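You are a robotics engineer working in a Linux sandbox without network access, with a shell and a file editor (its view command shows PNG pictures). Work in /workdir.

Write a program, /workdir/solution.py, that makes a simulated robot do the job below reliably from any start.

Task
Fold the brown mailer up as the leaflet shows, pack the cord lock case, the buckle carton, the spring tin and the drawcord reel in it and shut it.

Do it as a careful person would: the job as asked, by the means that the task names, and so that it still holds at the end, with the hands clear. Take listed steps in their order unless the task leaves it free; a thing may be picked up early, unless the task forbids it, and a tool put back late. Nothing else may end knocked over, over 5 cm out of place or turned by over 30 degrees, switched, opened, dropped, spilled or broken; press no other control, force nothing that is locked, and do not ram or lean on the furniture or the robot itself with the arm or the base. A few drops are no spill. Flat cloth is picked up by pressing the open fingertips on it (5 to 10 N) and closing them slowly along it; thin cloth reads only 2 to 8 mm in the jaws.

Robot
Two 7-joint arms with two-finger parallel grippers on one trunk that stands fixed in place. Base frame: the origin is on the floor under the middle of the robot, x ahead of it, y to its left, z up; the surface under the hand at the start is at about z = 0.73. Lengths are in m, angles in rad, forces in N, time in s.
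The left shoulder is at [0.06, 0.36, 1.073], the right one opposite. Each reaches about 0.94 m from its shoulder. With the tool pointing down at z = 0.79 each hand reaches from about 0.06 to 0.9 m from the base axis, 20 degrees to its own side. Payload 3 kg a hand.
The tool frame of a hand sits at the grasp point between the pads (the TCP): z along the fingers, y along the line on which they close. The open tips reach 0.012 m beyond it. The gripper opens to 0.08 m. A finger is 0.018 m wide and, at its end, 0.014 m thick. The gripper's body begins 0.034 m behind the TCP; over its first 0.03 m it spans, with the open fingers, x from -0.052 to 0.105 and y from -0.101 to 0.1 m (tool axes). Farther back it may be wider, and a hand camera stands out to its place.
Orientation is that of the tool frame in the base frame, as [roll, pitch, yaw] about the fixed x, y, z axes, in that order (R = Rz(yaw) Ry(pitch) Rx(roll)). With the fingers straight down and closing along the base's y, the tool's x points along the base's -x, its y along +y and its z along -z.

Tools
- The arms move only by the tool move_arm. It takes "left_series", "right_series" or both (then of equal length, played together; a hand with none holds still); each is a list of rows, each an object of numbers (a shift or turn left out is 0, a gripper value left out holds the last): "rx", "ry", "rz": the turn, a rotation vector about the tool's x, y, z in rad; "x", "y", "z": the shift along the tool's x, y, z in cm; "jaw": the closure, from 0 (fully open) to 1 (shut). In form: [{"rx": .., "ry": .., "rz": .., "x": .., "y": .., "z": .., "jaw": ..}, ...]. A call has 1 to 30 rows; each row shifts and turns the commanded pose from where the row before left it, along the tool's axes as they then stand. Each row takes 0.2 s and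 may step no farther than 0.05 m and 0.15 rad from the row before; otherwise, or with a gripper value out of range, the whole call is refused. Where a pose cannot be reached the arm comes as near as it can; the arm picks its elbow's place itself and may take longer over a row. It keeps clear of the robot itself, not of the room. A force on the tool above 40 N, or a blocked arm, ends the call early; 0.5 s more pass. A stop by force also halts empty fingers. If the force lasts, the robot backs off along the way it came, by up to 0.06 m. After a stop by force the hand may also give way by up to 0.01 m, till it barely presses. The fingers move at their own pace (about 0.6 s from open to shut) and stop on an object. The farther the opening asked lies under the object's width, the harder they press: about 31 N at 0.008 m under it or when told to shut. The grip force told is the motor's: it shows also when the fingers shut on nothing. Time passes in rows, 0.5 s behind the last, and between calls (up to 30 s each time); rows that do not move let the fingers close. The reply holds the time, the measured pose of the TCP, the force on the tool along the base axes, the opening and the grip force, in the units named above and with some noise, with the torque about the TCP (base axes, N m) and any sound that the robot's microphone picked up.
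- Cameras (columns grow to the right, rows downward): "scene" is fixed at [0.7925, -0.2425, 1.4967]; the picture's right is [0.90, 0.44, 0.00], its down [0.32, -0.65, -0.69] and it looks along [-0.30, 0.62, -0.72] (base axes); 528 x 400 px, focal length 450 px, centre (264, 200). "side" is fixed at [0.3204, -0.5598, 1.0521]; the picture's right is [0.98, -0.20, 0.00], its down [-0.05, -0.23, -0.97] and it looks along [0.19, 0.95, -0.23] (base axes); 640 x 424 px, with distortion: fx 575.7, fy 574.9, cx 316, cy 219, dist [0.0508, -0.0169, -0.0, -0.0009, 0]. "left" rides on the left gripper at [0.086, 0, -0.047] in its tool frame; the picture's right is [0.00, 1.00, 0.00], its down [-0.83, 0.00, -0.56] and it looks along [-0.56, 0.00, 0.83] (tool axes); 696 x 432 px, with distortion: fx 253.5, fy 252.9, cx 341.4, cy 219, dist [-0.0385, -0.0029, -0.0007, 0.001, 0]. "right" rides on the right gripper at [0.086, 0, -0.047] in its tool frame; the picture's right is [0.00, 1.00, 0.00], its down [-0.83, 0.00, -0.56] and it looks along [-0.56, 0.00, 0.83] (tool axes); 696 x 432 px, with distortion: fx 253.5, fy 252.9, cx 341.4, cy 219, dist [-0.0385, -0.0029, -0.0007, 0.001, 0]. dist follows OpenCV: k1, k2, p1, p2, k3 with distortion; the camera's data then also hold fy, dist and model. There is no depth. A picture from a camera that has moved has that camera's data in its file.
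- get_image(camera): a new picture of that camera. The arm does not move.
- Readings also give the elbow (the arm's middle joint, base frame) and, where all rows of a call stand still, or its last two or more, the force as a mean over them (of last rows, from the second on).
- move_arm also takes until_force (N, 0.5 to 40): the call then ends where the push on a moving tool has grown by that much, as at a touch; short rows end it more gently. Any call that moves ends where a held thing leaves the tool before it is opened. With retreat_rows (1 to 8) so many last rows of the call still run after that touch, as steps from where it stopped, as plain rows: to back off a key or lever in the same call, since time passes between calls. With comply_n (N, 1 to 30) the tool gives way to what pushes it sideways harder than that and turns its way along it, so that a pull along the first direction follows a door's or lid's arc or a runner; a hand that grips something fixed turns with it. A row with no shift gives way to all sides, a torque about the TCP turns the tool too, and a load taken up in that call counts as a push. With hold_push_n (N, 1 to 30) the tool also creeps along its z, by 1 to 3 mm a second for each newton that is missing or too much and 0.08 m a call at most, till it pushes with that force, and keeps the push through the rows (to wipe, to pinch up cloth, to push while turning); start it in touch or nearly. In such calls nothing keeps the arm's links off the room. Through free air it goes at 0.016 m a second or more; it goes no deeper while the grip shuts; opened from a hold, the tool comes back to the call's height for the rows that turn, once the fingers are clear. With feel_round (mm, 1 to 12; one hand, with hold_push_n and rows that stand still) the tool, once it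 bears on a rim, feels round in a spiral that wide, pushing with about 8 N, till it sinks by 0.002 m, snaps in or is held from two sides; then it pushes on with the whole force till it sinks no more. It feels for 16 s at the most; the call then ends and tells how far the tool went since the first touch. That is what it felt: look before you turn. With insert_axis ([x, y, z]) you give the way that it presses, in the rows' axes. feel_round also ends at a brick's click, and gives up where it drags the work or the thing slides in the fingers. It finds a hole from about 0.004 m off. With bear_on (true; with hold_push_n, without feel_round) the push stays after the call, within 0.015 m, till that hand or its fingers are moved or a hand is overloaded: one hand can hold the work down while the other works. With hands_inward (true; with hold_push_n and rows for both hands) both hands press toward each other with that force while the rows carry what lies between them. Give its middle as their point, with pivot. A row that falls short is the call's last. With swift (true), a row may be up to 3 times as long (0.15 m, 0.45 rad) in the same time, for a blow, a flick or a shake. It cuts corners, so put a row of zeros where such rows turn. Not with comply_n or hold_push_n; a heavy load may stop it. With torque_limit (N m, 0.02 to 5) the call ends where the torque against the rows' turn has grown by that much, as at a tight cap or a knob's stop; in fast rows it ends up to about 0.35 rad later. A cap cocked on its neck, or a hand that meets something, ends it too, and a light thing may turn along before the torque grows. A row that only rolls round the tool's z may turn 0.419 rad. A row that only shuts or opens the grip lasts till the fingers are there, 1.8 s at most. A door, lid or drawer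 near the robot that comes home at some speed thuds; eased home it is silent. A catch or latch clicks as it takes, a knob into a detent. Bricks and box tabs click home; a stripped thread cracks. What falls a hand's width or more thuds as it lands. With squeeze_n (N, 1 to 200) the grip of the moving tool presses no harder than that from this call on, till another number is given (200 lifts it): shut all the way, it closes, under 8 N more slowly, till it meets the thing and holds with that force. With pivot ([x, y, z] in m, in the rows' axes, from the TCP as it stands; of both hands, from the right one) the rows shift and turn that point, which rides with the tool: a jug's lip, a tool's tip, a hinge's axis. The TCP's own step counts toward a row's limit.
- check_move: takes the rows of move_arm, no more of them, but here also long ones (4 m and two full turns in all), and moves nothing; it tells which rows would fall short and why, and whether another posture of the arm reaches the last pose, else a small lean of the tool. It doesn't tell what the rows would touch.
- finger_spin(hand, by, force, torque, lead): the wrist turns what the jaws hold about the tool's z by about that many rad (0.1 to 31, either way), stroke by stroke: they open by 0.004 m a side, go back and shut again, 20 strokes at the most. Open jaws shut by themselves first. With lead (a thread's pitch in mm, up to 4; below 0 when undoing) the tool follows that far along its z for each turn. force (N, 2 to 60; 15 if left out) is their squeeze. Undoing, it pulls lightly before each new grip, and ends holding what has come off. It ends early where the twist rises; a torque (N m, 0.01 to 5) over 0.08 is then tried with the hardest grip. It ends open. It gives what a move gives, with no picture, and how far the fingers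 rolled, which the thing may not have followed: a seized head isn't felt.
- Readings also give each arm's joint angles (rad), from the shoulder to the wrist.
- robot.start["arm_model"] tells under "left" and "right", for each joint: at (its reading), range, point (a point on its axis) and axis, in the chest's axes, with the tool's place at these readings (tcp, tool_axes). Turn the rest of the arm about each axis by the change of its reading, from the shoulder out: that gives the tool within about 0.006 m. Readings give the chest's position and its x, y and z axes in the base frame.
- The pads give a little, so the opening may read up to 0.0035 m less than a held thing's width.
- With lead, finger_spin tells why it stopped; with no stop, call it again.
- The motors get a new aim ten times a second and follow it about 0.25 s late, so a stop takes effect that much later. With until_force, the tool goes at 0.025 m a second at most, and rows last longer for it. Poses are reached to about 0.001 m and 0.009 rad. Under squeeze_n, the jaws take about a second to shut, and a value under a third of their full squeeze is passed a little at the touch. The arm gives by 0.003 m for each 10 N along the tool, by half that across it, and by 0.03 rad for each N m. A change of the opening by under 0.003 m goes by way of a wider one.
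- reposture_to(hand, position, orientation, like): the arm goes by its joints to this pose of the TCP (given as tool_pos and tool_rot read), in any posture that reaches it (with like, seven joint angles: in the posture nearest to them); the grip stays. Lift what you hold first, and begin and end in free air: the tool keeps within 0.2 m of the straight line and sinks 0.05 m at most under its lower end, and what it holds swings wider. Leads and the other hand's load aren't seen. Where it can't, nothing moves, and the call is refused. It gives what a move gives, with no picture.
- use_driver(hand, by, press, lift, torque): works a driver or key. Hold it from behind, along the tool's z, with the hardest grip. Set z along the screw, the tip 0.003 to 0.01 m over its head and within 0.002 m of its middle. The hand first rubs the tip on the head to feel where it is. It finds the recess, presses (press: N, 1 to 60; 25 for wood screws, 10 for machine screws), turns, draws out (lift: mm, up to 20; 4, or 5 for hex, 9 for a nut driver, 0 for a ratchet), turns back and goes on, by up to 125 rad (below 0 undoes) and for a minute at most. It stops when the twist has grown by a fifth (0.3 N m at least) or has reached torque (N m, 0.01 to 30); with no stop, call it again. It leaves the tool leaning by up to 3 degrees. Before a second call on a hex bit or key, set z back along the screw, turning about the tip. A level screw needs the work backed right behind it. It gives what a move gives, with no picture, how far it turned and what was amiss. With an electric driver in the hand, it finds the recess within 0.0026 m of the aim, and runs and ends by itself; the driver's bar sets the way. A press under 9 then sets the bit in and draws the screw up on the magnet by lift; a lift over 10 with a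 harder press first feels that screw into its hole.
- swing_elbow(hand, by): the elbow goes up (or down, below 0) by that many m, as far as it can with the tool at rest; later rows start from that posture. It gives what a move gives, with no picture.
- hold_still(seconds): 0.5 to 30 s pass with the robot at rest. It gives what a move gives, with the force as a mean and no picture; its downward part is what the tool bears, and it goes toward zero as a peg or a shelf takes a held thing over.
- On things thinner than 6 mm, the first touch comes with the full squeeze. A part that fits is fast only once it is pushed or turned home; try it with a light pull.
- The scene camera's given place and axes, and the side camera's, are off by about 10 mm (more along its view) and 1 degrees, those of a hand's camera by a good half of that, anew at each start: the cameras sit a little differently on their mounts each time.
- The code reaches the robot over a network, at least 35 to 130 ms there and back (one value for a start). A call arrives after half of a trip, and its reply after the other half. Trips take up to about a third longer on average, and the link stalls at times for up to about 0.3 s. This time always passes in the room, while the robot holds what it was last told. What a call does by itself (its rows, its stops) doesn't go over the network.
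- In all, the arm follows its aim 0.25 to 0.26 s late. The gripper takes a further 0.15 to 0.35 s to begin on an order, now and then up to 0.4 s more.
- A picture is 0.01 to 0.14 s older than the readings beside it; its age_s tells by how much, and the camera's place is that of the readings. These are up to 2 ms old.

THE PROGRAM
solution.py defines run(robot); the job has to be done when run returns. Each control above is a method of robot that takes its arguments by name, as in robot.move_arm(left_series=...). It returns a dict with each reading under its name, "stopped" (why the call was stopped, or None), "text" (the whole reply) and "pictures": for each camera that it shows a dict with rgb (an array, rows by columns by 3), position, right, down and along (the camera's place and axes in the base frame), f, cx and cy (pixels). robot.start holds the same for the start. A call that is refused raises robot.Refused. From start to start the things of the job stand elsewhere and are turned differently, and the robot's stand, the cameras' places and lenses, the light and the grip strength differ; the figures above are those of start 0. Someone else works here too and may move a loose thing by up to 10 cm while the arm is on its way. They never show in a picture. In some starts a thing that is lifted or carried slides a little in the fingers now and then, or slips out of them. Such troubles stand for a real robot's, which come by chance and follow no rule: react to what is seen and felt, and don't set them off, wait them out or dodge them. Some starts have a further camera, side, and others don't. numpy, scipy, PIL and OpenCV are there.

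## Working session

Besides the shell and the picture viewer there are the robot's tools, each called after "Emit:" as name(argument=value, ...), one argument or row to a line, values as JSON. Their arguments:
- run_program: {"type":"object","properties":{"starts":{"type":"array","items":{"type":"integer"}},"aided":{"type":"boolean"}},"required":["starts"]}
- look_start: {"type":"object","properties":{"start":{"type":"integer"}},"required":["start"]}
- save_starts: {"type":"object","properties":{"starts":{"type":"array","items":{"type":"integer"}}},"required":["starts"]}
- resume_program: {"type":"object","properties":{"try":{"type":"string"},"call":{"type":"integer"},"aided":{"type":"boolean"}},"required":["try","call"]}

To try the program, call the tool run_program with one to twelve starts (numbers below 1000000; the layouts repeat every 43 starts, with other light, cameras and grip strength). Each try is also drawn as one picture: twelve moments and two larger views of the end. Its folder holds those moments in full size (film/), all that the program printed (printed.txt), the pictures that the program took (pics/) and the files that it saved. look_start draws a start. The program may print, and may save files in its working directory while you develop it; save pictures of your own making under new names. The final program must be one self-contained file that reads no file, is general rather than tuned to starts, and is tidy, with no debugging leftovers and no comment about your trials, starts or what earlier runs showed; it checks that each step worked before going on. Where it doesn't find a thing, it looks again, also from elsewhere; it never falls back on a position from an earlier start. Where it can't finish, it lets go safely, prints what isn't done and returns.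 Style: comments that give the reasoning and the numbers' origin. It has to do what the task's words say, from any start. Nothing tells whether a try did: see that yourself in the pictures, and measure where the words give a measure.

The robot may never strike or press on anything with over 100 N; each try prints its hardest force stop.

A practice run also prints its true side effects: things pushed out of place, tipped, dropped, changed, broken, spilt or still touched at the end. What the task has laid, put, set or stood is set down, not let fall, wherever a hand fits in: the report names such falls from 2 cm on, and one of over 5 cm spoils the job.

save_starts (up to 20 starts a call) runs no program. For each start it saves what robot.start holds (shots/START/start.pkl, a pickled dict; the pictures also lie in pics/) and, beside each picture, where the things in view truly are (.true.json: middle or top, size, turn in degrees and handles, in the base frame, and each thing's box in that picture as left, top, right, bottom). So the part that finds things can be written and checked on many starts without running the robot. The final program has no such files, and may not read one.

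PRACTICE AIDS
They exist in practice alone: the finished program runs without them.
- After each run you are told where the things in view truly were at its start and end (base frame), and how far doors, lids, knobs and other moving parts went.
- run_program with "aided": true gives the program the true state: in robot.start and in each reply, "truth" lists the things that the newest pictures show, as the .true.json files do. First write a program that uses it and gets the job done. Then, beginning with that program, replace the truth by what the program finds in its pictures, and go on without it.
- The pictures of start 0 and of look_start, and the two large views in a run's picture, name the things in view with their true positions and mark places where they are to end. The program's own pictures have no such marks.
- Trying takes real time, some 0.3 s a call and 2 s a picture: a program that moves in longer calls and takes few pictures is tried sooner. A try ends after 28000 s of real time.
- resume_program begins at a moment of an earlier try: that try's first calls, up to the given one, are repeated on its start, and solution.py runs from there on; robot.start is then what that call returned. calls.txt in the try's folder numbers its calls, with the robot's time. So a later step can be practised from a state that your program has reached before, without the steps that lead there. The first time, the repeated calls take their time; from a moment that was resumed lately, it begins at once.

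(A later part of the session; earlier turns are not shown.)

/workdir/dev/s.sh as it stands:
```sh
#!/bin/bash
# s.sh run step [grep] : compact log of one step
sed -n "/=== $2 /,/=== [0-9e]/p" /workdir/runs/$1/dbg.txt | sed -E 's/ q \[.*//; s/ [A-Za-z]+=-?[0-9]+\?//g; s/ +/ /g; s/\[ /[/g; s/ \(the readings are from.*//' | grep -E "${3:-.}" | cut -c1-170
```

```bash
cd /workdir; cat src/d_arm.py
```

```text
# ---------------------------------------------------------------- the arms

OTHER = {'left': 'right', 'right': 'left'}
SIDE = {'left': -1, 'right': 1}  # the side of the mailer that each hand works on
TIP = 12.2  # the fingertips reach this far beyond the TCP; they are 18 wide and 13.5 thick

# The hand as balls in the tool frame (x, y, z, radius): body, camera, wrist and, last, three for the fingers.
HAND = np.array([(0, y, z, r) for y in (-78, -40, 0, 40, 78) for z, r in ((-54, 26), (-78, 31))]
                + [(94, 0, -59, 22), (60, 0, -78, 12), (-40, 0, -60, 22), (0, -68, -122, 30), (0, 90, -100, 20)]
                + [(0, 0, -125, 48), (0, 0, -170, 50), (0, 0, -215, 55), (0, 0, -250, 50)]
                + [(0, 0, -8, 22), (0, -45, -12, 22), (0, 45, -12, 22)], float)
# The balls on the arm: three on its column, two on its shoulder, then upper arm, elbow, forearm and wrist.
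LINK_RADII = vec(85, 72, 72, 72, 72, 70, 70, 85, 80, 65, 60, 55, 55, 45, 45, 60)
UPPER_ARM, WRIST, FLANGE, FINGERS = 5, 11, 16, -3  # where these parts begin among an arm's balls


def hand_balls(p, R):
    return p[:, None] + HAND[:, :3] @ R.transpose(0, 2, 1), HAND[:, 3]


def some(balls, first, end):
    return balls[0][:, first:end], balls[1][first:end]


def damped_step(Jt, error):
    return (Jt @ np.linalg.solve(Jt.transpose(0, 2, 1) @ Jt + 4e-4 * np.eye(6), error[:, :, None]))[:, :, 0]


class Arm:
    """One arm's kinematics in the base frame, for many postures (rows of joint angles) at once."""

    def __init__(self, model, chest, chest_axes):
        C = np.array(chest_axes).T
        self.zero = np.array(model['at'])
        self.low, self.high = np.array(model['range']).T
        self.points, self.tcp = ((np.array(model[key]) @ C.T + chest) * 1000 for key in ('point', 'tcp'))
        self.axes = np.array([unit(C @ axis) for axis in model['axis']])
        self.tool = Rotation.from_matrix(C @ np.array(model['tool_axes']).T).as_matrix()
        self.skew = np.array([np.cross(np.eye(3), axis) for axis in self.axes])

    def forward(self, q):
        """The tool's position and axes, and each joint's point and axis."""
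        angles = (q - self.zero)[:, :, None, None]
        turns = np.eye(3) + np.sin(angles) * self.skew + (1 - np.cos(angles)) * (self.skew @ self.skew)
        R, t, points, directions = np.broadcast_to(np.eye(3), (len(q), 3, 3)), np.zeros((len(q), 3)), [], []
        for i in range(7):
            points.append(R @ self.points[i] + t)
            directions.append(R @ self.axes[i])
            R = R @ turns[:, i]
            t = points[-1] - R @ self.points[i]
        return R @ self.tcp + t, R @ self.tool, np.stack(points, 1), np.stack(directions, 1)

    def solve(self, q, p, R, rounds=4):
        """Damped least squares toward the pose; returns the postures and how far each stays off (mm)."""
        for k in range(rounds + 1):
            at, turned, points, directions = self.forward(q)
            error = np.hstack([(p - at) / 1000, Rotation.from_matrix(R @ turned.transpose(0, 2, 1)).as_rotvec()])
            if k == rounds or np.abs(error).max() < 2e-4:
                break
            Jt = np.concatenate([np.cross(directions, (at[:, None] - points) / 1000), directions], 2)
            change = damped_step(Jt, error)
            # A joint at the end of its range is left out, so that the others make up for it.
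            stuck = np.where(change > 0, q >= self.high, q <= self.low)
            if stuck.any():
                change = damped_step(Jt * ~stuck[:, :, None], error)
            q = np.clip(q + change / np.maximum(1, 2 * np.abs(change).max(1, keepdims=True)), self.low, self.high)
        return q, 1000 * np.linalg.norm(error[:, :3], axis=1) + 100 * np.linalg.norm(error[:, 3:], axis=1)

    def postures(self, p, R):
        """Different postures that reach the pose, from seeds with the elbow swung round and the wrist turned."""
        x, y, _ = p - self.points[0]
        bearing = np.arctan2(y, x) * self.axes[0][2]
        seeds = [[bearing + swing, 0.3, -0.8 * swing, 2.0, 0, 0.8, wrist]
                 for swing in np.arange(-1.6, 1.7, 0.4) for wrist in (-2.9, -0.8, 1.3)]
        q, error = self.solve(np.clip(seeds, self.low, self.high), p, R, 25)
        kept = []
        for posture in q[error < 0.5]:
            if all(np.abs(posture - other).max() > 0.15 for other in kept):
                kept.append(posture)
        return np.array(kept).reshape(-1, 7)

    def balls(self, q):
        """The arm's links, from the shoulder on, and the hand."""
        p, R, points, directions = self.forward(q.reshape(-1, 7))
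        shoulder, elbow, wrist = points[:, 1], points[:, 3], points[:, 5]
        forearm = directions[:, 4] * np.sign(np.sum(directions[:, 4] * (wrist - elbow), 1))[:, None]
        links = [shoulder - below * Z for below in (290, 200, 110)] + [shoulder + s * directions[:, 1] for s in (-65, 65)]
        links += [(shoulder + points[:, 2]) / 2, points[:, 2], elbow + 45 * directions[:, 3], elbow - 45 * directions[:, 3],
                  wrist - 280 * forearm, wrist - 200 * forearm]
        links += [wrist - back * forearm + aside * directions[:, 5] for back in (0, 100) for aside in (-55, 55)] + [wrist]
        centres, radii = hand_balls(p, R)
        return np.concatenate([np.stack(links, 1), centres], 1), np.r_[LINK_RADII, radii]

    def own_clearance(self, balls):
        """The least distance from the trunk, of the links from the table and of the hand from the shoulder."""
        centres, radii = balls
        trunk = np.hypot(centres[:, :, 0] + 30, centres[:, :, 1]) - 40 - radii
        table = centres[:, :, 2] - TABLE - 20 - radii
        shoulder = np.linalg.norm(centres - vec(*self.points[0, :2], 1000), axis=2) - 90 - radii
        return np.hstack([trunk[:, UPPER_ARM:], table[:, UPPER_ARM:FLANGE], shoulder[:, WRIST:]]).min(1)


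UNREACHABLE = 150  # the cost of a way that no posture can follow


def passed(start, goal):
    """The postures that a swing passes, for each row of starts and goals."""
    return start[:, None] + (goal - start)[:, None] * np.linspace(0.08, 0.92, 11)[:, None]


class Hands:
    """Moves the hands along waypoints, which are given in each hand's own frame of work."""

    def __init__(self, robot):
        self.robot, self.reply = robot, robot.start
        start = robot.start
        self.arm = {hand: Arm(start['arm_model'][hand], start['chest position'], start['chest axes']) for hand in OTHER}
        # Rows are steps from the commanded pose, so that pose is kept track of.
        self.aim = {hand: self.measured(hand) for hand in OTHER}
        self.came_from = dict(self.aim)  # where the last swing ended: a way out if the hand is held up
        self.frame = {hand: (np.eye(3), TABLE * Z) for hand in OTHER}
        self.room = None
        self.high = 200  # the height at which the hands travel
        self.clicks = 0
        self.shunned = {hand: [] for hand in OTHER}  # postures in which the arm was held up

    # ---- readings

    def measured(self, hand):
        return (np.array(self.reply[hand + '_tool_pos']) * 1000,
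                Rotation.from_euler('xyz', self.reply[hand + '_tool_rot']).as_matrix())

    def joints(self, hand):
        return np.array([self.reply[hand + '_joint angles']])

    def balls(self, hand):
        return self.arm[hand].balls(self.joints(hand))

    def width(self, hand):
        return self.reply[hand + '_width'] * 1000

    def force(self, hand):
        return self.frame[hand][0].T @ self.reply[hand + '_ft_force']

    def to_base(self, hand, waypoint):
        R, t = self.frame[hand]
        return t + R @ waypoint[0], R @ waypoint[1]

    def to_frame(self, hand, pose):
        R, t = self.frame[hand]
        return R.T @ (pose[0] - t), R.T @ pose[1]

    def pose(self, hand):
        return self.to_frame(hand, self.aim[hand])

    def short(self, hand):
        """How far the hand is held back from its commanded place."""
        return self.to_frame(hand, self.measured(hand))[0] - self.pose(hand)[0]

    def set_frame(self, hand, place):
        self.frame[hand] = rot(Z, place['yaw']), vec(place['x'], place['y'], TABLE)

    # ---- straight moves

    def rows(self, ways, step, turn):
        """For each row: the number of the waypoint it leads to, each hand's row, and where the hands then are."""
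        rows, at = [], {hand: self.aim[hand] for hand in ways}
        for number, waypoints in enumerate(zip(*ways.values())):
            goals = [self.to_base(hand, waypoint) for hand, waypoint in zip(ways, waypoints)]
            count = max(len(between(at[hand], goal, step, turn)) for hand, goal in zip(ways, goals))
            for poses in zip(*[between(at[hand], goal, step, turn, count) for hand, goal in zip(ways, goals)]):
                row = {}
                for hand, waypoint, pose in zip(ways, waypoints, poses):
                    (p, R), at[hand] = at[hand], pose
                    values = np.r_[R.T @ (pose[0] - p) / 10, Rotation.from_matrix(R.T @ pose[1]).as_rotvec()]
                    row[hand] = dict(zip(('x', 'y', 'z', 'rx', 'ry', 'rz'), values.tolist()))
                    if len(waypoint) > 2 and waypoint[2] is not None:
                        row[hand]['jaw'] = float(np.clip(1 - waypoint[2] / 80, 0, 1))
                rows.append((number, row, dict(at)))
        return rows

    def together(self, ways, step=45, turn=0.145, again=2, **options):
        """Moves each given hand along its way, at most step mm and turn rad to a row."""
        rows = self.rows(ways, step, turn)
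        for first in range(0, len(rows), 30):
            part = rows[first:first + 30]
            if 'left' in ways and self.room:
                self.keep_elbow_off_wall([at['left'] for _, _, at in part])
            self.reply = self.robot.move_arm(**{hand + '_series': [row[hand] for _, row, _ in part] for hand in ways},
                                             **options)
            self.clicks += self.reply['text'].count('click')
            self.aim.update(part[-1][2])
            if self.reply['stopped']:
                return self.after_stop(ways, part, step, turn, again, options)
        for hand in ways:
            if np.linalg.norm(self.short(hand)) > 17:
                self.take_aim(ways)
                self.shun([hand])
                raise Trouble(f'the {hand} hand fell short')

    def keep_elbow_off_wall(self, poses):
        """The elbow drifts as the hand moves. Where it would meet the wall, it is first swung up and away."""
        for _ in range(6):
            series = [self.joints('left')]
            for pose in poses:
                series.append(self.arm['left'].solve(series[-1], *pose)[0])
            clearance = self.room.clearance(some(self.arm['left'].balls(np.vstack(series)), UPPER_ARM, WRIST))
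            if clearance.min() > min(3, clearance[0] - 1):
                return
            self.reply = self.robot.swing_elbow(hand='left', by=0.012)
        self.shun(['left'])
        raise Trouble('the left elbow would meet the wall')

    def shun(self, hands):
        for hand in hands:
            self.shunned[hand].append(self.joints(hand))

    def take_aim(self, hands):
        self.aim.update({hand: self.measured(hand) for hand in hands})

    def after_stop(self, ways, part, step, turn, again, options):
        """A stop sets the commanded poses to where the hands are. A jolt passes, so the move is taken up again."""
        why, meant = self.reply['stopped'], dict(self.aim)
        self.take_aim(OTHER)
        if 'blocked' in why:
            self.shun(ways)
        # Card that gives way in the jaws is reported as having left them.
        gave_way = 'left the tool' in why and all(self.width(hand) > 1.5 for hand in OTHER if f'{hand} hand' in why)
        if not (again > 0 and 'force' in why or again > -4 and gave_way):
            raise Trouble(why)
        row = re.search(r'row (\d+)', why)
        number = min(part[:int(row[1])] if row else part,
                     key=lambda row: sum(np.linalg.norm(row[2][hand][0] - self.aim[hand][0]) for hand in ways))[0]
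        for hand in set(OTHER) - set(ways):
            if np.linalg.norm(meant[hand][0] - self.aim[hand][0]) > 3:
                self.go(hand, [self.to_frame(hand, meant[hand])], step=4, again=0)
        self.together({hand: way[number:] for hand, way in ways.items()}, step, turn, again - 1, **options)

    def go(self, hand, way, **options):
        self.together({hand: way}, **options)

    def grip(self, hand, opening, squeeze=200):
        self.go(hand, [(*self.pose(hand), opening)], squeeze_n=squeeze)

    def shift(self, hand, *shifts, **options):
        p, R = self.pose(hand)
        self.go(hand, [(p + shift, R) for shift in np.cumsum(shifts, axis=0)], **options)

    def press(self, hand, newtons):
        """Sinks till the hand bears on the work with about this force; the arm gives by 1 mm for each 3 N or so."""
        for _ in range(4):
            missing = newtons - self.force(hand)[2]
            depth = min(5, missing / 3.3, 12 - self.short(hand)[2])
            if depth < 1:
                return
            self.shift(hand, -depth * Z, 0 * Z, step=2)

    def rise(self, hand):
        """Straight up, and upright once it is clear: leaning, the wrist might come too near the shoulder."""
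        p, R = self.pose(hand)
        if p[2] < self.high - 1:
            way = [(vec(p[0], p[1], min(p[2] + 45, self.high)), R), self.over((p, R))]
            try:
                self.go(hand, way)
            except Trouble:
                self.go(hand, way[1:] if self.give_way(OTHER[hand]) else [self.to_frame(hand, self.came_from[hand])])

    def give_way(self, hand):
        """If the hand is aloft and near the other arm, it moves off by 100 mm; tells whether it did."""
        (ours, radii), (theirs, sizes) = self.balls(hand), self.balls(OTHER[hand])
        apart = ours[0, WRIST:, None] - theirs[0]
        gaps = np.linalg.norm(apart, axis=2) - radii[WRIST:, None] - sizes
        if gaps.min() > 60 or self.pose(hand)[0][2] < self.high - 20:
            return False
        away = unit(apart.reshape(-1, 3)[gaps.argmin()] * vec(1, 1, 0))
        self.shift(hand, self.frame[hand][0].T @ (100 * away))
        return True

    def wait(self, seconds):
        self.reply = self.robot.hold_still(seconds=seconds)

    # ---- choosing postures
    # Straight moves keep the posture that they begin in, so each way begins with a swing to the
    # posture that follows it best: clear of the joints' limits, the room and the other arm.

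    def over(self, waypoint):
        return vec(*waypoint[0][:2], max(self.high, waypoint[0][2])), upright(waypoint[1])

    def crowding(self, hand, q, others):
        """The cost of coming near anything, for each series of postures."""
        balls = self.arm[hand].balls(q)
        cost = np.maximum(0, 20 - self.arm[hand].own_clearance(balls)) ** 2 / 60
        if self.room:
            # The robot keeps clear of itself, but not of the room.
            clearance = self.room.clearance(some(balls, UPPER_ARM, FINGERS))
            cost += np.maximum(0, 25 - clearance) ** 2 / 60 + UNREACHABLE * (clearance < -5)
        if others:
            # It stops at a gap of 5 mm or less between these balls.
            apart = gap(balls, others)
            cost += np.maximum(0, 40 - apart) ** 2 / 200 + 1.5 * np.maximum(0, 14 - apart)
        return cost.reshape(len(q), -1).max(1)

    def plan(self, hand, way, others=None, leave_room=None):
        """The best series of postures for the way, beginning and ending above it, and its cost.

        others: balls to keep clear of all the way; leave_room: balls that the other arm sweeps afterward.
        """
        arm, at = self.arm[hand], self.to_base(hand, self.over(way[0]))
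        series = [arm.postures(*at)]
        if not len(series[0]):
            return None, np.inf
        cost = np.zeros(len(series[0]))
        ends = []
        for waypoint in [*way, backed_off(way[-1]), self.over(backed_off(way[-1]))]:
            for at in between(at, self.to_base(hand, waypoint), 60, 0.25):
                q, error = arm.solve(series[-1], *at)
                cost = np.maximum(cost, np.where(error > 1, 30 * error, 0))
                series.append(q)
            ends.append(len(series) - 1)
        q, now = np.stack(series, 1), self.joints(hand)
        slack = np.minimum(q - arm.low, arm.high - q).min(1)
        cost += 200 * (np.maximum(0, 0.25 - slack) ** 2).sum(1)
        # A joint that jumps tells of a singular pose; the arm itself tends to keep its third joint near 0.
        cost += 20 * np.maximum(0, np.abs(np.diff(q, axis=1)).max((1, 2)) - 0.45) + 2 * np.abs(q[:, :, 2]).mean(1)
        # With the wrist straight, the elbow has to swing to turn the hand, and it is hard to tell how far.
        cost += 20 * np.maximum(0, 0.3 - np.abs(q[:, :, 5]).min(1))
        cost += 10 * sum(np.abs(q - bad).max(2).min(1) < 0.3 for bad in self.shunned[hand])
        # A crowded swing to the start counts for little, since a detour can be taken.
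        cost += 0.2 * np.abs(q[:, 0] - now).max(1) + np.minimum(4, self.crowding(hand, passed(now, q[:, 0]), others))
        cost += self.crowding(hand, q, others)
        if leave_room:
            cost += self.crowding(hand, q[:, ends[-3], None], leave_room)
        return q[np.argmin(cost)], cost.min()

    def detour(self, hand, goal, others):
        """The postures to swing through: the goal, and before it one raised or turned aside if that gives more room."""
        arm, now, goal = self.arm[hand], self.joints(hand), goal[None]
        direct = self.crowding(hand, passed(now, goal), others)[0]
        if direct < 1.5:
            return goal
        vias = [now[0] + share * (goal - now)[0] + vec(turn, -lift, 0, bend, 0, 0, 0) for share in (0, 0.5, 1)
                for turn in (-0.7, 0, 0.7) for lift in (0, 0.4, 0.8) for bend in (-0.5, 0, 0.4)]
        vias = np.clip(vias, arm.low + 0.1, arm.high - 0.1)
        q = np.hstack([passed(now, vias), vias[:, None], passed(vias, goal)])
        lowest = arm.forward(q.reshape(-1, 7))[0][:, 2].reshape(len(q), -1).min(1) - TABLE
        cost = 1 + self.crowding(hand, q, others) + np.maximum(0, self.high - 30 - lowest)
        if min(direct, cost.min()) > UNREACHABLE:
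            raise Trouble(f'the {hand} arm has no room to swing')
        return goal if direct < cost.min() else np.vstack([vias[np.argmin(cost)], goal])

    def swing(self, hand, way, leave_room=None):
        """Brings the hand above the way's start."""
        self.rise(hand)
        others = self.balls(OTHER[hand])
        series, cost = self.plan(hand, way, others, leave_room)
        if cost > UNREACHABLE:
            raise OutOfReach(f'the {hand} arm cannot reach')
        postures = self.detour(hand, series[0], others)
        for q, p, R in zip(postures, *self.arm[hand].forward(postures)[:2]):
            self.reply = self.robot.reposture_to(hand=hand, position=(p / 1000).tolist(), like=q.tolist(),
                                                 orientation=Rotation.from_matrix(R).as_euler('xyz').tolist())
            self.aim[hand] = self.came_from[hand] = p, R
            if self.reply['stopped']:
                self.take_aim(OTHER)
                raise Trouble(self.reply['stopped'])

    def sweep(self, hand, way):
        """The balls that the arm would sweep along the way."""
        q, _ = self.plan(hand, way)
        return None if q is None else self.arm[hand].balls(q)
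```

```bash
cd /workdir; cat src/e_bot.py src/f_items.py src/h_run.py
```

```text
# ---------------------------------------------------------------- hands and eyes together

ROOM = {'x': 0, 'y': 0, 'yaw': 0}  # the base frame, as a frame of work
FITS = 0.6  # a right fit has at least this share of the mailer's outline on an edge in the picture


def distance(a, b):
    return np.hypot(a['x'] - b['x'], a['y'] - b['y'])


def near(a, b, reach, turn):
    return distance(a, b) < reach and abs(wrap(a['yaw'] - b['yaw'])) < turn


def fit_mailer(shots, state, loose, doubt):
    """The state that fits the shots, and how well. The loose creases may be 5 degrees off, those in doubt more."""
    spread = {**dict.fromkeys(loose, 5), 'x': 12, 'y': 12, 'yaw': 4, **doubt}
    fit = fine_fit(shots, state, spread)
    if doubt or fit[1] < 0.8:
        # A wall that leans toward the camera looks much like one that leans away, so the state that is
        # expected stands unless another fits clearly better.
        other = fine_fit(shots, rough_fit(shots, state, {k: v / 2 for k, v in spread.items()}, 3)[0], spread)
        if other[1] > fit[1] + 0.03 or overlap(shots, other[0]) > overlap(shots, fit[0]) + 60:
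            fit = other
    if fit[1] < FITS:
        # Someone may have moved it by 100 mm.
        shifts = range(-120, 121, 30)
        starts = [{**state, 'x': state['x'] + x, 'y': state['y'] + y, 'yaw': state['yaw'] + yaw}
                  for x in shifts for y in shifts for yaw in range(-45, 46, 15)]
        for start in sorted(starts, key=lambda start: -overlap(shots, start))[:3]:
            start = rough_fit(shots, start, {'x': 16, 'y': 16, 'yaw': 8}, 3)[0]
            fit = max(fit, fine_fit(shots, rough_fit(shots, start, spread, 3)[0], spread), key=lambda fit: fit[1])
    return fit


class Bot(Hands):
    """Keeps track of the mailer, the items and what each hand holds."""

    def __init__(self, robot):
        super().__init__(robot)
        self.mount = {hand: np.zeros(6) for hand in OTHER}
        self.state, self.items, self.holding, self.packed = None, {}, {}, []
        self.settled = set()  # creases that are held in place or hidden, and so no longer looked for
        self.first_place = self.place = None
        self.leeway = 20  # how far the mailer may lie from its place of work

    def shot(self, hand, picture=None):
        picture = picture or self.robot.get_image(camera=hand)['pictures'][hand]
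        (p, R), half = self.measured(hand), self.width(hand) / 2
        fingers = [(p + R @ vec(0, side * (half + y), z), radius)
                   for side in (-1, 1) for y, z, radius in ((7, 3, 19), (10, -14, 21), (14, -30, 24))]
        centres, radii = self.balls(OTHER[hand])
        return Shot(picture, self.mount[hand], fingers + list(zip(centres[0], radii)))

    def expect(self, values):
        self.state = {**self.state, **values}
        # A swing may sink by 50 mm, and the fingertips are to pass 20 mm above the card.
        self.high = max(200, in_room(CORNERS, self.state)[:, 2].max() - TABLE + TIP + 70)

    def settle(self, angles):
        self.expect(angles)
        self.settled.update(angles)

    def loose(self):
        return [name for name in self.state if name in PANELS and name not in self.settled]

    def look(self, hands, doubt=None):
        """Finds the mailer anew with these hands' cameras; their frames of work follow it."""
        state, share = fit_mailer([self.shot(hand) for hand in hands], self.state, self.loose(), doubt or {})
        if share < FITS:
            raise Trouble('the mailer does not look as it should')
        self.expect(state)
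        for hand in hands:
            self.set_frame(hand, state)

    def check(self, hand, creases):
        """Looks whether the creases rest as they should; each comes with its usual, least and greatest angle."""
        self.expect({name: angles[0] for name, angles in creases.items()})
        self.look([hand], {name: 30 for name in creases})
        for name, (_, least, greatest) in creases.items():
            if not least < self.state[name] < greatest:
                raise Trouble(f'the {name} stands at {self.state[name]:.0f} degrees')

    def clear_for(self, hand, way):
        """Parks the other hand if it is idle and in the way."""
        other = OTHER[hand]
        if other not in self.holding and self.plan(hand, way, self.balls(other))[1] > self.plan(hand, way)[1] + 1:
            self.park(other, self.sweep(hand, way))

    def approach(self, hand, way, leave_room=None):
        """Takes the hand to the way's start, with a last look from above it."""
        self.release(hand)
        self.set_frame(hand, self.state)
        self.clear_for(hand, way)
        self.swing(hand, way, leave_room)
        before = self.state
        self.look([hand])
        if not near(before, self.state, 20, 6):
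            raise Trouble('the mailer has moved')
        self.go(hand, way[:1])

    def park(self, hand, leave_room=None):
        """Draws the hand back to its own side."""
        self.release(hand)
        self.set_frame(hand, ROOM)
        y = min(480, self.room.wall - 150) if hand == 'left' else -380
        ways = [[(vec(x, y, z), down(camera))] for x, z, camera in ((320, 380, -X), (330, 560, -X), (640, 420, -X))]
        others = self.balls(OTHER[hand])
        self.swing(hand, min(ways, key=lambda way: self.plan(hand, way, others, leave_room)[1]), leave_room)

    def release(self, hand):
        """Takes the push off a held wall, opens and backs off along the fingers."""
        if self.holding.pop(hand, None):
            p, R = self.pose(hand)
            p, opening = p + 5 * Z, min(80, max(50, self.width(hand) + 14))
            self.go(hand, [(p, R, opening)] * 4 + [backed_off((p, R))], step=25)

    def let_go(self):
        """Frees both hands, whatever they were at."""
        for hand in OTHER:
            try:
                if self.pose(hand)[0][2] < self.high - 1:
                    self.holding[hand] = 'something'
                self.release(hand)
                self.rise(hand)
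            except (Trouble, self.robot.Refused):
                self.take_aim(OTHER)

    def look_from_both_sides(self):
        for hand in OTHER:
            self.set_frame(hand, self.place)
            way = on_side(SIDE[hand], [(vec(200, -10, 310), down(X))])
            self.clear_for(hand, way)
            self.swing(hand, way)
        self.look(OTHER, dict.fromkeys(self.loose(), 30))

    # ---- the items

    def table_area(self):
        return self.room.edge, 950, self.place['y'] - 150, self.room.wall

    def spot(self, name, shots, area):
        """Notes the item's place, if any of the shots shows it."""
        found = [find_item(name, shot, self.room, self.state, area) for shot in shots]
        found = [item for item in found if item]
        if found:
            self.items[name] = max(found, key=lambda item: item['score'])
        return bool(found)

    def search(self, name):
        """Looks for the item from one place after another."""
        self.release('left')
        self.set_frame('left', ROOM)
        x, y = self.room.edge, self.room.wall
        for place, camera in (((x + 130, y - 200), -X), ((x + 300, y - 130), Y), ((x + 300, y - 300), -Y),
                              ((x + 130, y - 450), -X)):
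            way = [(vec(*place, 310), down(camera))]
            self.clear_for('left', way)
            self.swing('left', way)
            if self.spot(name, [self.shot('left')], self.table_area()):
                return
        raise Trouble(f'the {name} is nowhere to be seen')


def survey(bot):
    """Finds the blank, the room and the items, and sets the hand cameras right.

    A camera's offset on its mount turns with the hand, so views from opposite sides tell it.
    """
    shots = [bot.shot(hand) for hand in OTHER]
    blank = find_blank(shots)
    if blank is None:
        raise Trouble('no blank in sight')
    bot.room = Room(shots, blank)
    middle = vec(blank['x'] - 54 * sin(blank['yaw']), blank['y'] + 54 * cos(blank['yaw']), 0)
    middle = np.minimum(middle, vec(min(510, bot.room.foot(middle[1]) - 200), 130, 0))  # within both arms' reach
    for hand, offset, camera in (('right', vec(0, 60, 310), Y), ('right', vec(0, -90, 220), -Y),
                                 ('right', vec(-30, -300, 310), -Y), ('left', vec(0, 90, 220), Y),
                                 ('left', vec(0, -10, 310), -Y)):
        bot.set_frame(hand, ROOM)
        bot.swing(hand, [(middle + offset, down(camera))])
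        shots.append(bot.shot(hand))
    bot.swing('left', [(vec(bot.room.edge + 150, bot.room.wall - 210, 310), down(-X))])
    shots.append(bot.shot('left'))
    blank, share = find_blank(shots[2:]) or blank, 0
    for _ in range(2):
        blank, share = fine_fit(shots, blank, {'x': 50, 'y': 50, 'yaw': 20}, list(bot.mount.values()))
    if share < 0.75:
        for mount in bot.mount.values():
            mount[:] = 0
        raise Trouble('the views of the blank do not agree')
    bot.state, bot.room = blank, Room(shots, blank)
    # The mailer is worked on with its lid away from the robot, 520 mm from the wall: that leaves the left arm
    # and the items their room. The arms have most play 490 mm ahead. Lying flat it needs 335 mm to the leaflet.
    y = bot.room.wall - 520
    foot = bot.room.foot(y + vec(-130, -60, 0, 60, 130)).min()
    x = min(max(490, bot.room.edge + 135), foot - 200)
    bot.place = {'x': x, 'y': y, 'yaw': -90}
    bot.first_place = {**bot.place, 'x': min(max(420, bot.room.edge + 35), foot - 335)}
    for name in ITEMS:
        if not bot.spot(name, [shots[0], shots[-1]], bot.table_area()):
            bot.search(name)


# ---------------------------------------------------------------- handling the items
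# The left hand does this, since the items lie on its side. A grasp is given in the item's
# frame (x along its length) as the tool's axes and the width that the jaws will read.

GRASP_HEIGHT = 11 + TIP  # the fingertips reach halfway down an item
CARRY_HEIGHT = 45 + TIP  # it is carried 12 mm above the others, so that it has not far to fall


def grasp_pose(item, grasp, height):
    """A leaning hand aims its fingertips at the item, not its TCP."""
    R = rot(Z, item['yaw']) @ grasp[0]
    return vec(item['x'] - 18 * R[0, 2], item['y'] - 18 * R[1, 2], TABLE + height), R


def at_item(bot, item, grasp, height):
    """The waypoint, in the left hand's frame of work, that has this grasp over the item."""
    return bot.to_frame('left', grasp_pose(item, grasp, height))


def reach_of(name):
    length, width, _ = ITEMS[name]
    return length / 2 if is_round(name) else np.hypot(length, width) / 2


def outline_of(name, item):
    length, width, _ = ITEMS[name]
    angles = np.arange(0, 360, 15)
    ring = np.column_stack([cos(angles), sin(angles), 0 * angles])
    ring = ring if is_round(name) else ring / np.abs(ring).max(1, keepdims=True)
    return (ring * vec(length, width, 0) / 2) @ rot(Z, item['yaw']).T + vec(item['x'], item['y'], TABLE + 20)


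def grasp_margin(bot, name, grasp):
    """How much room the hand has at this grasp: from the wall, the leaflet, the mailer, the other items
    and the end of its reach (the wrist, 215 mm behind the TCP, gets 790 mm from the shoulder)."""
    p, R = grasp_pose(bot.items[name], grasp, GRASP_HEIGHT)
    body = some(hand_balls(p[None], R[None]), 0, FINGERS)
    around = np.vstack([outline_of(other, place) for other, place in bot.items.items() if other != name]
                       + [in_room(EDGE_POINTS, bot.state)])
    margin = min(bot.room.clearance(body)[0], gap(body, (around, vec(0)))[0],
                 765 - np.hypot(*(p - 215 * R[:, 2] - bot.arm['left'].points[0])[:2]))
    x, y, _ = np.abs((around - p) @ upright(R)).T
    # The fingers stand 8 mm off the item and are 13.5 mm thick; 5 mm from them is as good as 10 from a wall.
    return min(margin, 5 + np.maximum(x - 9, y - grasp[1] / 2 - 21.5).min())


def plain_grasps(name):
    """Upright, across the length: the way the item goes into the mailer."""
    return [(down(rot(Z, turn) @ Y), ITEMS[name][0]) for turn in range(0, 360, 30 if is_round(name) else 180)]


def awkward_grasps(name):
    """Also across the width, askew (the jaws turn the item straight) and leaning."""
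    length, width, _ = ITEMS[name]
    turns = range(0, 360, 15) if is_round(name) else [t + d for t in range(0, 360, 90) for d in (0, -15, 15)]
    return [(rot(Z, turn) @ lean(Y, tilt) @ down(Y), length if abs(cos(turn)) > 0.7 else width)
            for turn in turns for tilt in (0, -15, 15, -30, 28)]


def pick(bot, name, grasps, onward):
    """Takes the item with the grasp that suits both it and the way onward(grasp); returns that grasp."""
    def way(grasp):
        item = bot.items[name]
        clear = {**item, 'x': min(item['x'], 740), 'y': min(item['y'], bot.room.wall - 130)}  # where the hand can turn
        return [at_item(bot, place, grasp, z) for place, z in
                ((clear, 150), (item, 130), (item, GRASP_HEIGHT), (item, CARRY_HEIGHT), (clear, CARRY_HEIGHT))] + onward(grasp)

    def effort(grasp):
        return max(0, 15 - grasp_margin(bot, name, grasp)) + 4 * np.linalg.norm(grasp[0][:2, 2])

    bot.release('left')
    for _ in range(3):
        grasp = min(sorted(grasps, key=effort)[:6], key=lambda grasp: effort(grasp) + bot.plan('left', way(grasp))[1])
        bot.clear_for('left', way(grasp))
        bot.swing('left', way(grasp))
        bot.go('left', [(*w, min(80, grasp[1] + 16)) for w in way(grasp)[:2]])
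        # A last look from close by, since someone may have moved it.
        was = bot.items[name]
        if not bot.spot(name, [bot.shot('left')], (was['x'] - 110, was['x'] + 110, was['y'] - 110, was['y'] + 110)):
            del bot.items[name]
            raise Trouble(f'the {name} is no longer there')
        item = bot.items[name]
        item['yaw'] = was['yaw'] + wrap(2 * (item['yaw'] - was['yaw'])) / 2
        if near(was, item, 15, 15):
            break
    else:
        raise Trouble(f'the {name} does not stay put')
    above, low, *lifted = way(grasp)[1:5]
    bot.go('left', [above, moved(low, z=30)])
    bot.go('left', [low], step=8, again=0)
    bot.grip('left', 0)
    if abs(bot.width('left') - grasp[1]) > 6:
        raise Trouble(f'the {name} is not in the jaws')
    bot.go('left', lifted, step=18)
    return grasp


def still_held(bot, name, grasp):
    if abs(bot.width('left') - grasp[1]) > 6:
        raise Trouble(f'the {name} has slipped out')


def swept_by_blank(bot):
    """Level points that the blank passes over on its way to the place of work."""
    if bot.state.get('back', 0) > 40:
        return in_room(EDGE_POINTS, bot.state)[:, :2]
    places = carry_places(bot.state, bot.first_place) + carry_places(bot.first_place, bot.place)
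    points = [in_room(EDGE_POINTS, place)[::6, :2] for place in places]
    # The camera of the hand that holds the lid down comes low beside it, and so do the fingers that raise the left flap.
    return np.vstack(points + [vec(bot.first_place['x'] + 165, bot.first_place['y'] + 190)]
                     + [vec(bot.place['x'] + x, bot.place['y'] + y) for x in (-50, -28, -6) for y in (230, 262)])


def badly_placed(bot, name, swept):
    item = bot.items[name]
    return (np.hypot(*(swept - (item['x'], item['y'])).T).min() < reach_of(name) + 8
            or max(grasp_margin(bot, name, grasp) for grasp in plain_grasps(name)) < 8)


def free_spot(bot, name, swept):
    """A place with room all round, where the item can lie with its length ahead."""
    def worth(spot):
        others = [distance(spot, item) for other, item in bot.items.items() if other != name]
        clear = np.hypot(*(swept - (spot['x'], spot['y'])).T).min()
        return min(others + [115, 2 * clear]) - 0.03 * distance(spot, bot.items[name])

    room = bot.room
    return max(({'x': x, 'y': y, 'yaw': 0} for x in np.arange(max(room.edge + 50, 380), 760, 15)
                for y in np.arange(bot.place['y'] + 200, room.wall - 124, 15)
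                if x < room.foot(y + vec(-50, 0, 50)).min() - 100), key=worth)


def shift_item(bot, name, swept):
    """Sets the item down in a free place."""
    spot = free_spot(bot, name, swept)

    def onward(grasp):
        item = bot.items[name]
        ahead = np.degrees(np.arctan2(grasp[0][1, 1], grasp[0][0, 1]))
        askew = wrap(4 * ahead) / 4
        yaw = item['yaw'] + wrap(2 * (-(ahead if is_round(name) else askew) - item['yaw'])) / 2
        return [at_item(bot, {**spot, 'yaw': yaw}, grasp, z) for z in (CARRY_HEIGHT, GRASP_HEIGHT + 1)]

    bot.set_frame('left', ROOM)
    grasp = pick(bot, name, awkward_grasps(name), onward)
    way = onward(grasp)
    bot.go('left', way[:-1], step=35)
    bot.go('left', way[-1:], step=9, again=0)
    still_held(bot, name, grasp)
    bot.grip('left', min(80, grasp[1] + 14))
    bot.rise('left')
    bot.items[name] = spot


def find_missing(bot, names):
    for name in names:
        if name not in bot.items:
            bot.search(name)


def make_room(bot):
    """Moves the items that lie where the blank is to go, or where they are hard to grasp."""
    find_missing(bot, ITEMS)
    swept = swept_by_blank(bot)
    for name in ITEMS:
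        if badly_placed(bot, name, swept):
            shift_item(bot, name, swept)


# Two rows, seen from the front wall. The upright lid keeps the hand from the back row, so an item for it is set
# down in the middle and pushed. name: where it is set down, and the fingers' x, y and opening as they push it.
PACKING = {'spring tin': ((33, -4), [(33, -38, 14), (33, -32, 14), (47, -3, 14)]),
           'cord lock case': ((-22, -6), [(-22, -41, 20), (-22, -3, 20)]),
           'buckle carton': ((23, -23), [(-26, -23, 0), (-5, -23, 0)]),
           'drawcord reel': ((-33, -23), [])}


def fingers(x, y, z, opening=None):
    """Upright in the mailer, closing along its length; z is the fingertips' height."""
    return vec(x, y, z + TIP), down(-Y), opening


def put_in(bot, name, x, y):
    def onward(grasp):
        # Round the lid's left wing, then over the wall (61 mm) in front of the lid.
        p, R = at_item(bot, bot.items[name], grasp, CARRY_HEIGHT)
        return [(vec(-270, np.clip(p[1], -60, 120), p[2]), R), fingers(-270, -22, 45), fingers(-160, -22, 45),
                fingers(-160, -22, 85), fingers(x, -22, 85), fingers(x, y, 66), fingers(x, y, 30), fingers(x, y, 18)]

    bring(bot, bot.place)
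    find_missing(bot, [name])
    if max(grasp_margin(bot, name, grasp) for grasp in plain_grasps(name)) < 3:
        shift_item(bot, name, swept_by_blank(bot))
    bot.set_frame('left', bot.state)
    grasp = pick(bot, name, plain_grasps(name), onward)
    way = onward(grasp)
    del bot.items[name]
    bot.go('left', way[:-2], step=35)
    # The hand's body clears the walls by 3 mm with the fingertips at 18; the item is then 4 mm above the base.
    bot.go('left', way[-2:], step=9, again=0)
    still_held(bot, name, grasp)
    bot.grip('left', grasp[1] + 6)
    bot.packed.append(name)


def pack(bot, name):
    (x, y), pushes = PACKING[name]
    if name in bot.packed:
        bot.approach('left', [fingers(x, -22, 90)])
    else:
        put_in(bot, name, x, y)
    # The fingertips pass over the item at 32 and push it at 18.
    way = [fingers(x, y, 32)]
    if pushes:
        way += [fingers(*pushes[0][:2], 32, pushes[0][2])] * 3 + [fingers(*p[:2], 18, p[2]) for p in pushes]
    bot.go('left', way, step=12)
    p, R = bot.pose('left')
    bot.go('left', [(p + vec(0, -3, 15), R), (vec(p[0], -22, 90), R), (vec(p[0], -30, bot.high), R)])
    bot.look(['left'])


# ---------------------------------------------------------------- the job

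STEPS = [('finding the things', survey),
         ('making room', make_room),
         ('raising the front wall', raise_front),
         ('bending the back crease', tip_up_base),
         ('raising the back wall', raise_back),
         ('folding in the left ears', lambda bot: prepare_side(bot, 'left')),
         ('folding in the right ears', lambda bot: prepare_side(bot, 'right')),
         ('rolling in the right wall', roll_right),
         ('rolling in the left wall', roll_left),
         *[(f'packing the {name}', lambda bot, name=name: pack(bot, name)) for name in PACKING],
         ('bending the tuck', bend_tuck),
         ('bending the left wing', lambda bot: bend_wing(bot, 'left')),
         ('bending the right wing', lambda bot: bend_wing(bot, 'right')),
         ('shutting the lid', shut_lid)]
ATTEMPTS = 6


def achieve(bot, name, step):
    """Tries a step till its checks pass; before each new attempt the hands let go and the mailer is found anew."""
    bot.leeway = 20
    for attempt in range(ATTEMPTS):
        try:
            if attempt and bot.place:
                bot.look_from_both_sides()
            step(bot)
            return True
        except (Trouble, bot.robot.Refused) as trouble:
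            print(f'{name}: {trouble}')
            bot.let_go()
            if isinstance(trouble, OutOfReach):
                bot.leeway = 7
    return False


def run(robot):
    bot = Bot(robot)
    for number, (name, step) in enumerate(STEPS):
        if not achieve(bot, name, step):
            print('Not done:', ', '.join(name for name, _ in STEPS[number:]))
            return
    print('The mailer is folded, packed and shut.')
```

```bash
cd /workdir; sed -n 288,304p src/g_fold.py; cat src/a_geo.py | sed -n 1,120p; for r in 25 29 31 34 37 38 24 28 33 35; do echo == $r; dev/s.sh 064_start$r 6 | grep -E "STOP|fold_back_ear" | cut -c1-150; done
```

```text
def back_ear_start(angle):
    """The rear finger's pad behind the back ear; the open jaws then reach round it."""
    out = rot(Z, -0.6 * max(angle, 0)) @ X
    opening = np.interp(angle, [10, 50], [44, 26])
    point = vec(90, 59, 32) + rot(Z, -angle) @ vec(35, HALF_CARD, 0)
    return touching(point, lean(out, 22) @ down(out), (-9, -opening / 2, TIP), opening)


def back_ear_push(angle):
    """The inner finger of the open hand against the back ear, 38 mm from its crease."""
    along, normal = rot(Z, -angle) @ X, rot(Z, -angle) @ Y
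    # The middle of the fingertip keeps this far from the card's middle.
    away = HALF_CARD + 7.5 * abs(normal[0]) + 9 * abs(normal[1])
    return touching(vec(90, 59, 30) + 38 * along + away * normal, lean(-Y, 15) @ down(-Y), (0, 47.5, TIP), 80)


import re

import cv2
import numpy as np
from scipy.spatial.transform import Rotation

# ---------------------------------------------------------------- geometry
# Lengths are in mm and angles in degrees; only the robot's calls use m and rad.
# A pose is (position, rotation matrix); a waypoint may add the jaws' opening.

X, Y, Z = np.eye(3)
TABLE = 730.0


class Trouble(Exception):
    """A step's check failed; the step is let go of and tried again."""


class OutOfReach(Trouble):
    """No posture follows the way; it may help to set the mailer more exactly in its place."""


def vec(*parts):
    return np.array(parts, float)


def sin(angle):
    return np.sin(np.radians(angle))


def cos(angle):
    return np.cos(np.radians(angle))


def wrap(angle):
    return (angle + 180) % 360 - 180


def unit(v):
    return np.asarray(v, float) / np.linalg.norm(v)


def rot(axis, angle):
    x, y, z = unit(axis)
    k = np.array([[0, -z, y], [z, 0, -x], [-y, x, 0]])
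    return np.eye(3) + sin(angle) * k + (1 - cos(angle)) * k @ k


def axes(along, closing):
    """Tool axes from the way the fingers point and the line on which they close."""
    z = unit(along)
    y = unit(closing - z * (closing @ z))
    return np.column_stack([np.cross(y, z), y, z])


def down(camera):
    """Fingers straight down, with the hand's camera on the given side."""
    return axes(-Z, np.cross(-Z, camera))


def lean(toward, angle):
    """Tips the top of the hand toward a level direction."""
    return rot(np.cross(Z, toward), angle)


def upright(R):
    """R, turned the shortest way till the fingers point down, but by 45 degrees at most."""
    axis = np.cross(R[:, 2], -Z)
    size = np.linalg.norm(axis)
    return R if size < 1e-6 else rot(axis, min(45, np.degrees(np.arctan2(size, -R[2, 2])))) @ R


def between(a, b, step, turn, least=1):
    """Evenly spaced poses after a, up to b, at most step mm and turn rad apart."""
    (p, R), (q, Q) = a[:2], b[:2]
    spin = Rotation.from_matrix(R.T @ Q).as_rotvec()
    n = max(least, int(np.ceil(max(np.linalg.norm(q - p) / step, np.linalg.norm(spin) / turn) - 1e-6)))
    return [(p + (q - p) * i / n, R @ Rotation.from_rotvec(spin * i / n).as_matrix()) for i in range(1, n + 1)]


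def moved(waypoint, x=0, y=0, z=0):
    return (waypoint[0] + vec(x, y, z), *waypoint[1:])


def backed_off(waypoint):
    """60 mm back along the fingers, and a little higher."""
    p, R = waypoint[:2]
    return p + 10 * Z - 60 * R[:, 2], R


def on_side(side, way):
    """Waypoints written for the mailer's right side (+1), mirrored for its left (-1)."""
    S = np.diag([side, 1.0, 1.0])
    return [(S @ w[0], S @ w[1] @ np.diag([1.0, side, 1.0]), *w[2:]) for w in way]


def touching(point, R, spot, opening=None):
    """The waypoint at which the hand's own `spot` (tool axes) lies at `point`."""
    return point - R @ vec(*spot), R, opening


def gap(balls, others):
    """The least distance to the other balls, for each set of balls; balls are (centres, radii)."""
    (centres, radii), (places, sizes) = balls, others
    places = places.reshape(-1, 3)
    squares = (centres ** 2).sum(2)[:, :, None] + (places ** 2).sum(1) - 2 * centres @ places.T
    return (np.sqrt(np.maximum(squares, 0)) - radii[:, None] - np.resize(sizes, len(places))).min((1, 2))


# ---------------------------------------------------------------- the mailer
# Mailer frame: origin under the middle of the base, x along the base's long side,
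# y toward the lid. The outline was measured in pictures of the flat blank; the card
# is 3 mm thick and its creases lie in its middle plane.

HALF_CARD = 1.5


def both_halves(half):
    return half + [(-x, y) for x, y in reversed(half)]

== 25
[138] fold_back_ear:1605 r [137 46 40] e [-0.9 -1.1 0.3] F [0.1 0.4 -0.2] w 44.2 | L=3 lbe=74 M(-1,-1,2) y0 t0
[139] fold_back_ear:1605 r [97 6 40] e [-0.3 0. 0.4] F [1.5 0.2 0. ] w 26.3 | rbe=77 B=79 L=3 M(-2,-2,2) y-1 t0
[140] STOP stopped in row 21 (right hand): the force on the tool passed its limit at 40 N
[142] fold_back_ear:1605 r [207 49 42] e [-1.1 -1.2 10.8] F [2. -5.5 24.3] w 80.1 | rbe=37 L=5 lbe=74 M(-2,-3,1) y0 t0
[143] fold_back_ear:1605 r [112 25 42] e [0.2 -0.8 -0.1] F [0.7 -0.2 -0.1] w 79.6 | rbe=145 B=77 L=5 M(-2,-3,2) y-1 t0
[144] fold_back_ear:1605 r [188 20 90] e [0.9 0.4 -1.2] F [-1.4 1. -1. ] w 79.7 | rbe=73 L=5 lbe=74 M(-2,-3,1) y0 t0
== 29
[161] fold_back_ear:1605 r [137 46 40] e [1.3 1.9 -3. ] F [-0.1 0. 0.4] w 44.3 | L=8 lbe=73 M(-2,0,2) y-0 t0
[162] fold_back_ear:1605 r [97 6 40] e [0.2 1.1 0.5] F [0.7 -1.2 0.1] w 26.3 | rbe=75 B=74 L=7 M(-3,-1,2) y-1 t0
[163] STOP stopped in row 21 (right hand): the force on the tool passed its limit at 40 N
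[164] fold_back_ear:1605 r [207 49 42] e [-0.5 -0.3 0. ] F [1.7 -1. 0.2] w 79.5 | rbe=36 L=6 lbe=73 M(-3,1,2) y-0 t0
[165] fold_back_ear:1605 r [112 25 42] e [-0.4 -1.9 0.4] F [1.9 0.2 0.8] w 79.5 | rbe=138 B=76 L=5 M(-4,1,1) y-1 t0
[166] fold_back_ear:1605 r [188 20 90] e [-0.4 0.5 1.4] F [-1. 0.1 -0.2] w 79.3 | rbe=70 L=5 lbe=73 M(-4,2,1) y-0 t0
== 31
[153] fold_back_ear:1605 r [137 46 40] e [-0. 0.7 -0.9] F [0.3 -0.2 0.3] w 44.3 | L=3 lbe=74 M(1,1,1) y-0 t0
[154] fold_back_ear:1605 r [97 6 40] e [0.6 0.3 -0.1] F [1. 1.9 1. ] w 25.5 | L=3 rbe=79 B=79 M(0,-2,2) y-1 t0
[155] STOP stopped in row 21 (right hand): the force on the tool passed its limit at 40 N
[157] fold_back_ear:1605 r [207 49 42] e [-0. -0.7 10.8] F [0.8 -6.7 32.1] w 79.8 | L=4 rbe=38 lbe=74 M(1,-0,2) y-0 t0
[158] fold_back_ear:1605 r [112 25 42] e [-1.1 -0.1 -0.7] F [0.9 -0.6 0.1] w 79.4 | L=4 rbe=146 B=78 M(1,-1,2) y-0 t0
[159] fold_back_ear:1605 r [188 20 90] e [0.2 -0.3 -0.3] F [-0.2 0. 0. ] w 79.7 | L=4 rbe=74 M(1,-1,2) y-0 t0
== 34
[153] fold_back_ear:1605 r [137 46 40] e [0.4 1.5 0.6] F [-1. -0.5 -0.4] w 43.9 | lbe=74 L=4 M(1,1,2) y-0 t0
[154] fold_back_ear:1605 r [97 6 40] e [0.2 0.5 -0.1] F [0.1 0.6 -0.8] w 26.3 | rbe=79 B=78 L=4 M(-0,-1,2) y-0 t0
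[155] STOP stopped in row 21 (right hand): the force on the tool passed its limit at 40 N
[157] fold_back_ear:1605 r [207 49 42] e [-0.2 -0.8 0.2] F [0. 0.5 0.8] w 79.9 | rbe=38 lbe=74 L=5 M(1,-0,1) y-0 t0
[158] fold_back_ear:1605 r [112 25 42] e [0.6 -0.6 -0.7] F [0.6 -0.9 -0.3] w 79.8 | rbe=148 B=75 L=6 M(-2,-5,2) y-1 t0
[159] fold_back_ear:1605 r [188 20 90] e [0.8 -0.3 -0.2] F [0.5 0.1 -0.1] w 79.8 | rbe=75 lbe=74 L=7 M(-1,-5,2) y-1 t0
== 37
[139] fold_back_ear:1605 r [137 46 40] e [0.6 0.4 -0.3] F [0.8 0.1 -0.5] w 44.1 | lbe=74 L=4 M(2,-1,2) y0 t0
[140] fold_back_ear:1605 r [97 6 40] e [1.2 0.7 0.6] F [0.9 -0.1 0.3] w 26.5 | B=79 rbe=78 L=3 M(1,-2,2) y-1 t0
[141] STOP stopped in row 21 (right hand): the force on the tool passed its limit at 40 N
[143] fold_back_ear:1605 r [207 49 42] e [-0.8 -1.4 11.2] F [2.5 -4.6 29.3] w 79.9 | rbe=37 lbe=74 L=4 M(1,-3,1) y0 t0
[144] fold_back_ear:1605 r [112 25 42] e [-0.3 -0.7 0.5] F [0.5 -0.3 0.3] w 79.5 | B=78 rbe=146 L=4 M(1,-3,1) y0 t0
[145] fold_back_ear:1605 r [188 20 90] e [-0.7 -0.9 -0.7] F [-0.2 0.4 0.6] w 79.4 | rbe=74 L=4 M(1,-3,2) y0 t0
== 38
[162] fold_back_ear:1605 r [137 46 40] e [2.9 0.3 0.1] F [0.4 0.7 -0.3] w 44.0 | L=8 lbe=74 M(-1,0,2) y-0 t0
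[163] fold_back_ear:1605 r [97 6 40] e [0.6 -0.4 -0.1] F [0.2 0.3 -0.2] w 25.7 | L=7 B=74 rbe=76 M(-2,-2,2) y-1 t0
[164] STOP stopped in row 21 (right hand): the force on the tool passed its limit at 40 N
[165] STOP stopped in row 1 (right hand): the force on the tool passed its limit at 40 N
[166] fold_back_ear:1605 r [207 49 42] e [0.1 -1. 0.5] F [0.7 0.1 0.1] w 79.8 | L=6 rbe=36 lbe=74 M(-1,0,1) y-0 t0
[167] fold_back_ear:1605 r [112 25 42] e [-0.6 1.5 -1. ] F [1.5 -0.1 -0.6] w 79.5 | L=6 B=76 rbe=143 M(-3,0,2) y-1 t0
[168] fold_back_ear:1605 r [188 20 90] e [-0.5 -0.7 0.6] F [-1.2 -0.4 0.7] w 79.8 | L=6 rbe=72 lbe=74 M(-2,1,1) y-0 t0
== 24
[181] fold_back_ear:1605 r [137 46 40] e [-1. 0.1 -0.1] F [-0.2 -0.6 0.8] w 43.7 | L=5 lbe=74 M(0,-1,2) y-0 t0
[182] fold_back_ear:1605 r [97 6 40] e [1.2 -0.1 -0.1] F [0.9 -0.6 -0.3] w 26.5 | L=4 B=78 rbe=76 M(-1,-3,2) y-1 t0
[183] fold_back_ear:1605 r [207 49 42] e [0.2 0.2 0.2] F [0.1 -0.6 -0.4] w 79.4 | L=5 lbe=74 rbe=36 M(-1,-2,2) y-0 t0
[184] fold_back_ear:1605 r [112 25 42] e [-0.3 0. 0.6] F [0.9 0.5 0.3] w 79.2 | L=5 B=78 rbe=145 M(-1,-2,2) y-0 t0
[185] fold_back_ear:1605 r [188 20 90] e [0.4 1.6 0. ] F [0.4 0.2 0.2] w 79.6 | L=5 lbe=74 rbe=73 M(-1,-2,2) y-0 t0
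== 28
[141] fold_back_ear:1605 r [137 46 40] e [0.4 0.3 -0.7] F [0.4 0.2 -1. ] w 44.4 | L=7 lbe=74 M(-1,-1,2) y0 t0
[142] fold_back_ear:1605 r [97 6 40] e [0.7 0.3 0.7] F [2.1 -0.8 -0.4] w 25.9 | rbe=76 L=6 B=74 M(-2,-2,2) y-1 t0
[143] fold_back_ear:1605 r [207 49 42] e [0.5 0.9 -0.8] F [0.8 0.3 0. ] w 80.1 | rbe=36 L=7 lbe=74 M(-1,-1,2) y-1 t0
[144] fold_back_ear:1605 r [112 25 42] e [0.5 0.3 -0.3] F [0.3 -1.6 -1.1] w 80.0 | rbe=144 L=7 B=74 M(-5,-4,2) y-2 t0
[145] fold_back_ear:1605 r [188 20 90] e [-0.2 0.2 1. ] F [-0. -0.2 -1. ] w 80.1 | rbe=73 L=7 lbe=73 M(-4,-3,2) y-2 t0
== 33
[154] fold_back_ear:1605 r [137 46 40] e [-0.2 -0.5 1.7] F [0.6 -0.5 0.5] w 44.3 | lbe=74 L=5 M(-2,0,2) y0 t0
[155] fold_back_ear:1605 r [97 6 40] e [0.1 -0.8 -0. ] F [0.9 0.1 0.2] w 26.5 | rbe=75 B=78 L=4 M(-2,-1,2) y-1 t0
[156] fold_back_ear:1605 r [207 49 42] e [0. 1.5 -1.6] F [-0.2 0.2 0.5] w 79.5 | rbe=35 lbe=74 L=5 M(-2,-1,2) y-1 t0
[157] fold_back_ear:1605 r [112 25 42] e [0.6 0.5 0.1] F [1.3 -1.1 0.8] w 79.4 | rbe=147 B=76 L=6 M(-4,-5,2) y-2 t0
[158] fold_back_ear:1605 r [188 20 90] e [0.4 0.4 0.7] F [-0.3 0.8 0.5] w 79.2 | rbe=74 lbe=74 L=7 M(-3,-5,2) y-1 t0
== 35
[202] fold_back_ear:1605 r [137 46 40] e [0.9 1.5 -1.3] F [0.3 -0.2 -0.8] w 43.9 | L=10 lbe=73 M(2,-2,2) y0 t0
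[203] fold_back_ear:1605 r [97 6 40] e [0.7 -0.9 -0.8] F [0.6 0.8 -0.1] w 26.2 | B=72 rbe=80 L=9 M(1,-3,2) y-1 t0
[204] fold_back_ear:1605 r [207 49 42] e [0.3 -0.7 0.7] F [0.2 0.2 -0.8] w 79.9 | rbe=39 L=9 lbe=73 M(1,-1,2) y0 t0
[205] fold_back_ear:1605 r [112 25 42] e [1. -0.4 -0.3] F [0.5 -0.5 -0.7] w 79.9 | B=74 rbe=137 L=8 M(-0,2,2) y0 t0
[206] fold_back_ear:1605 r [188 20 90] e [0.8 -0.5 1.2] F [0.1 0.5 0.5] w 79.9 | rbe=69 L=8 M(-0,2,2) y0 t0
```

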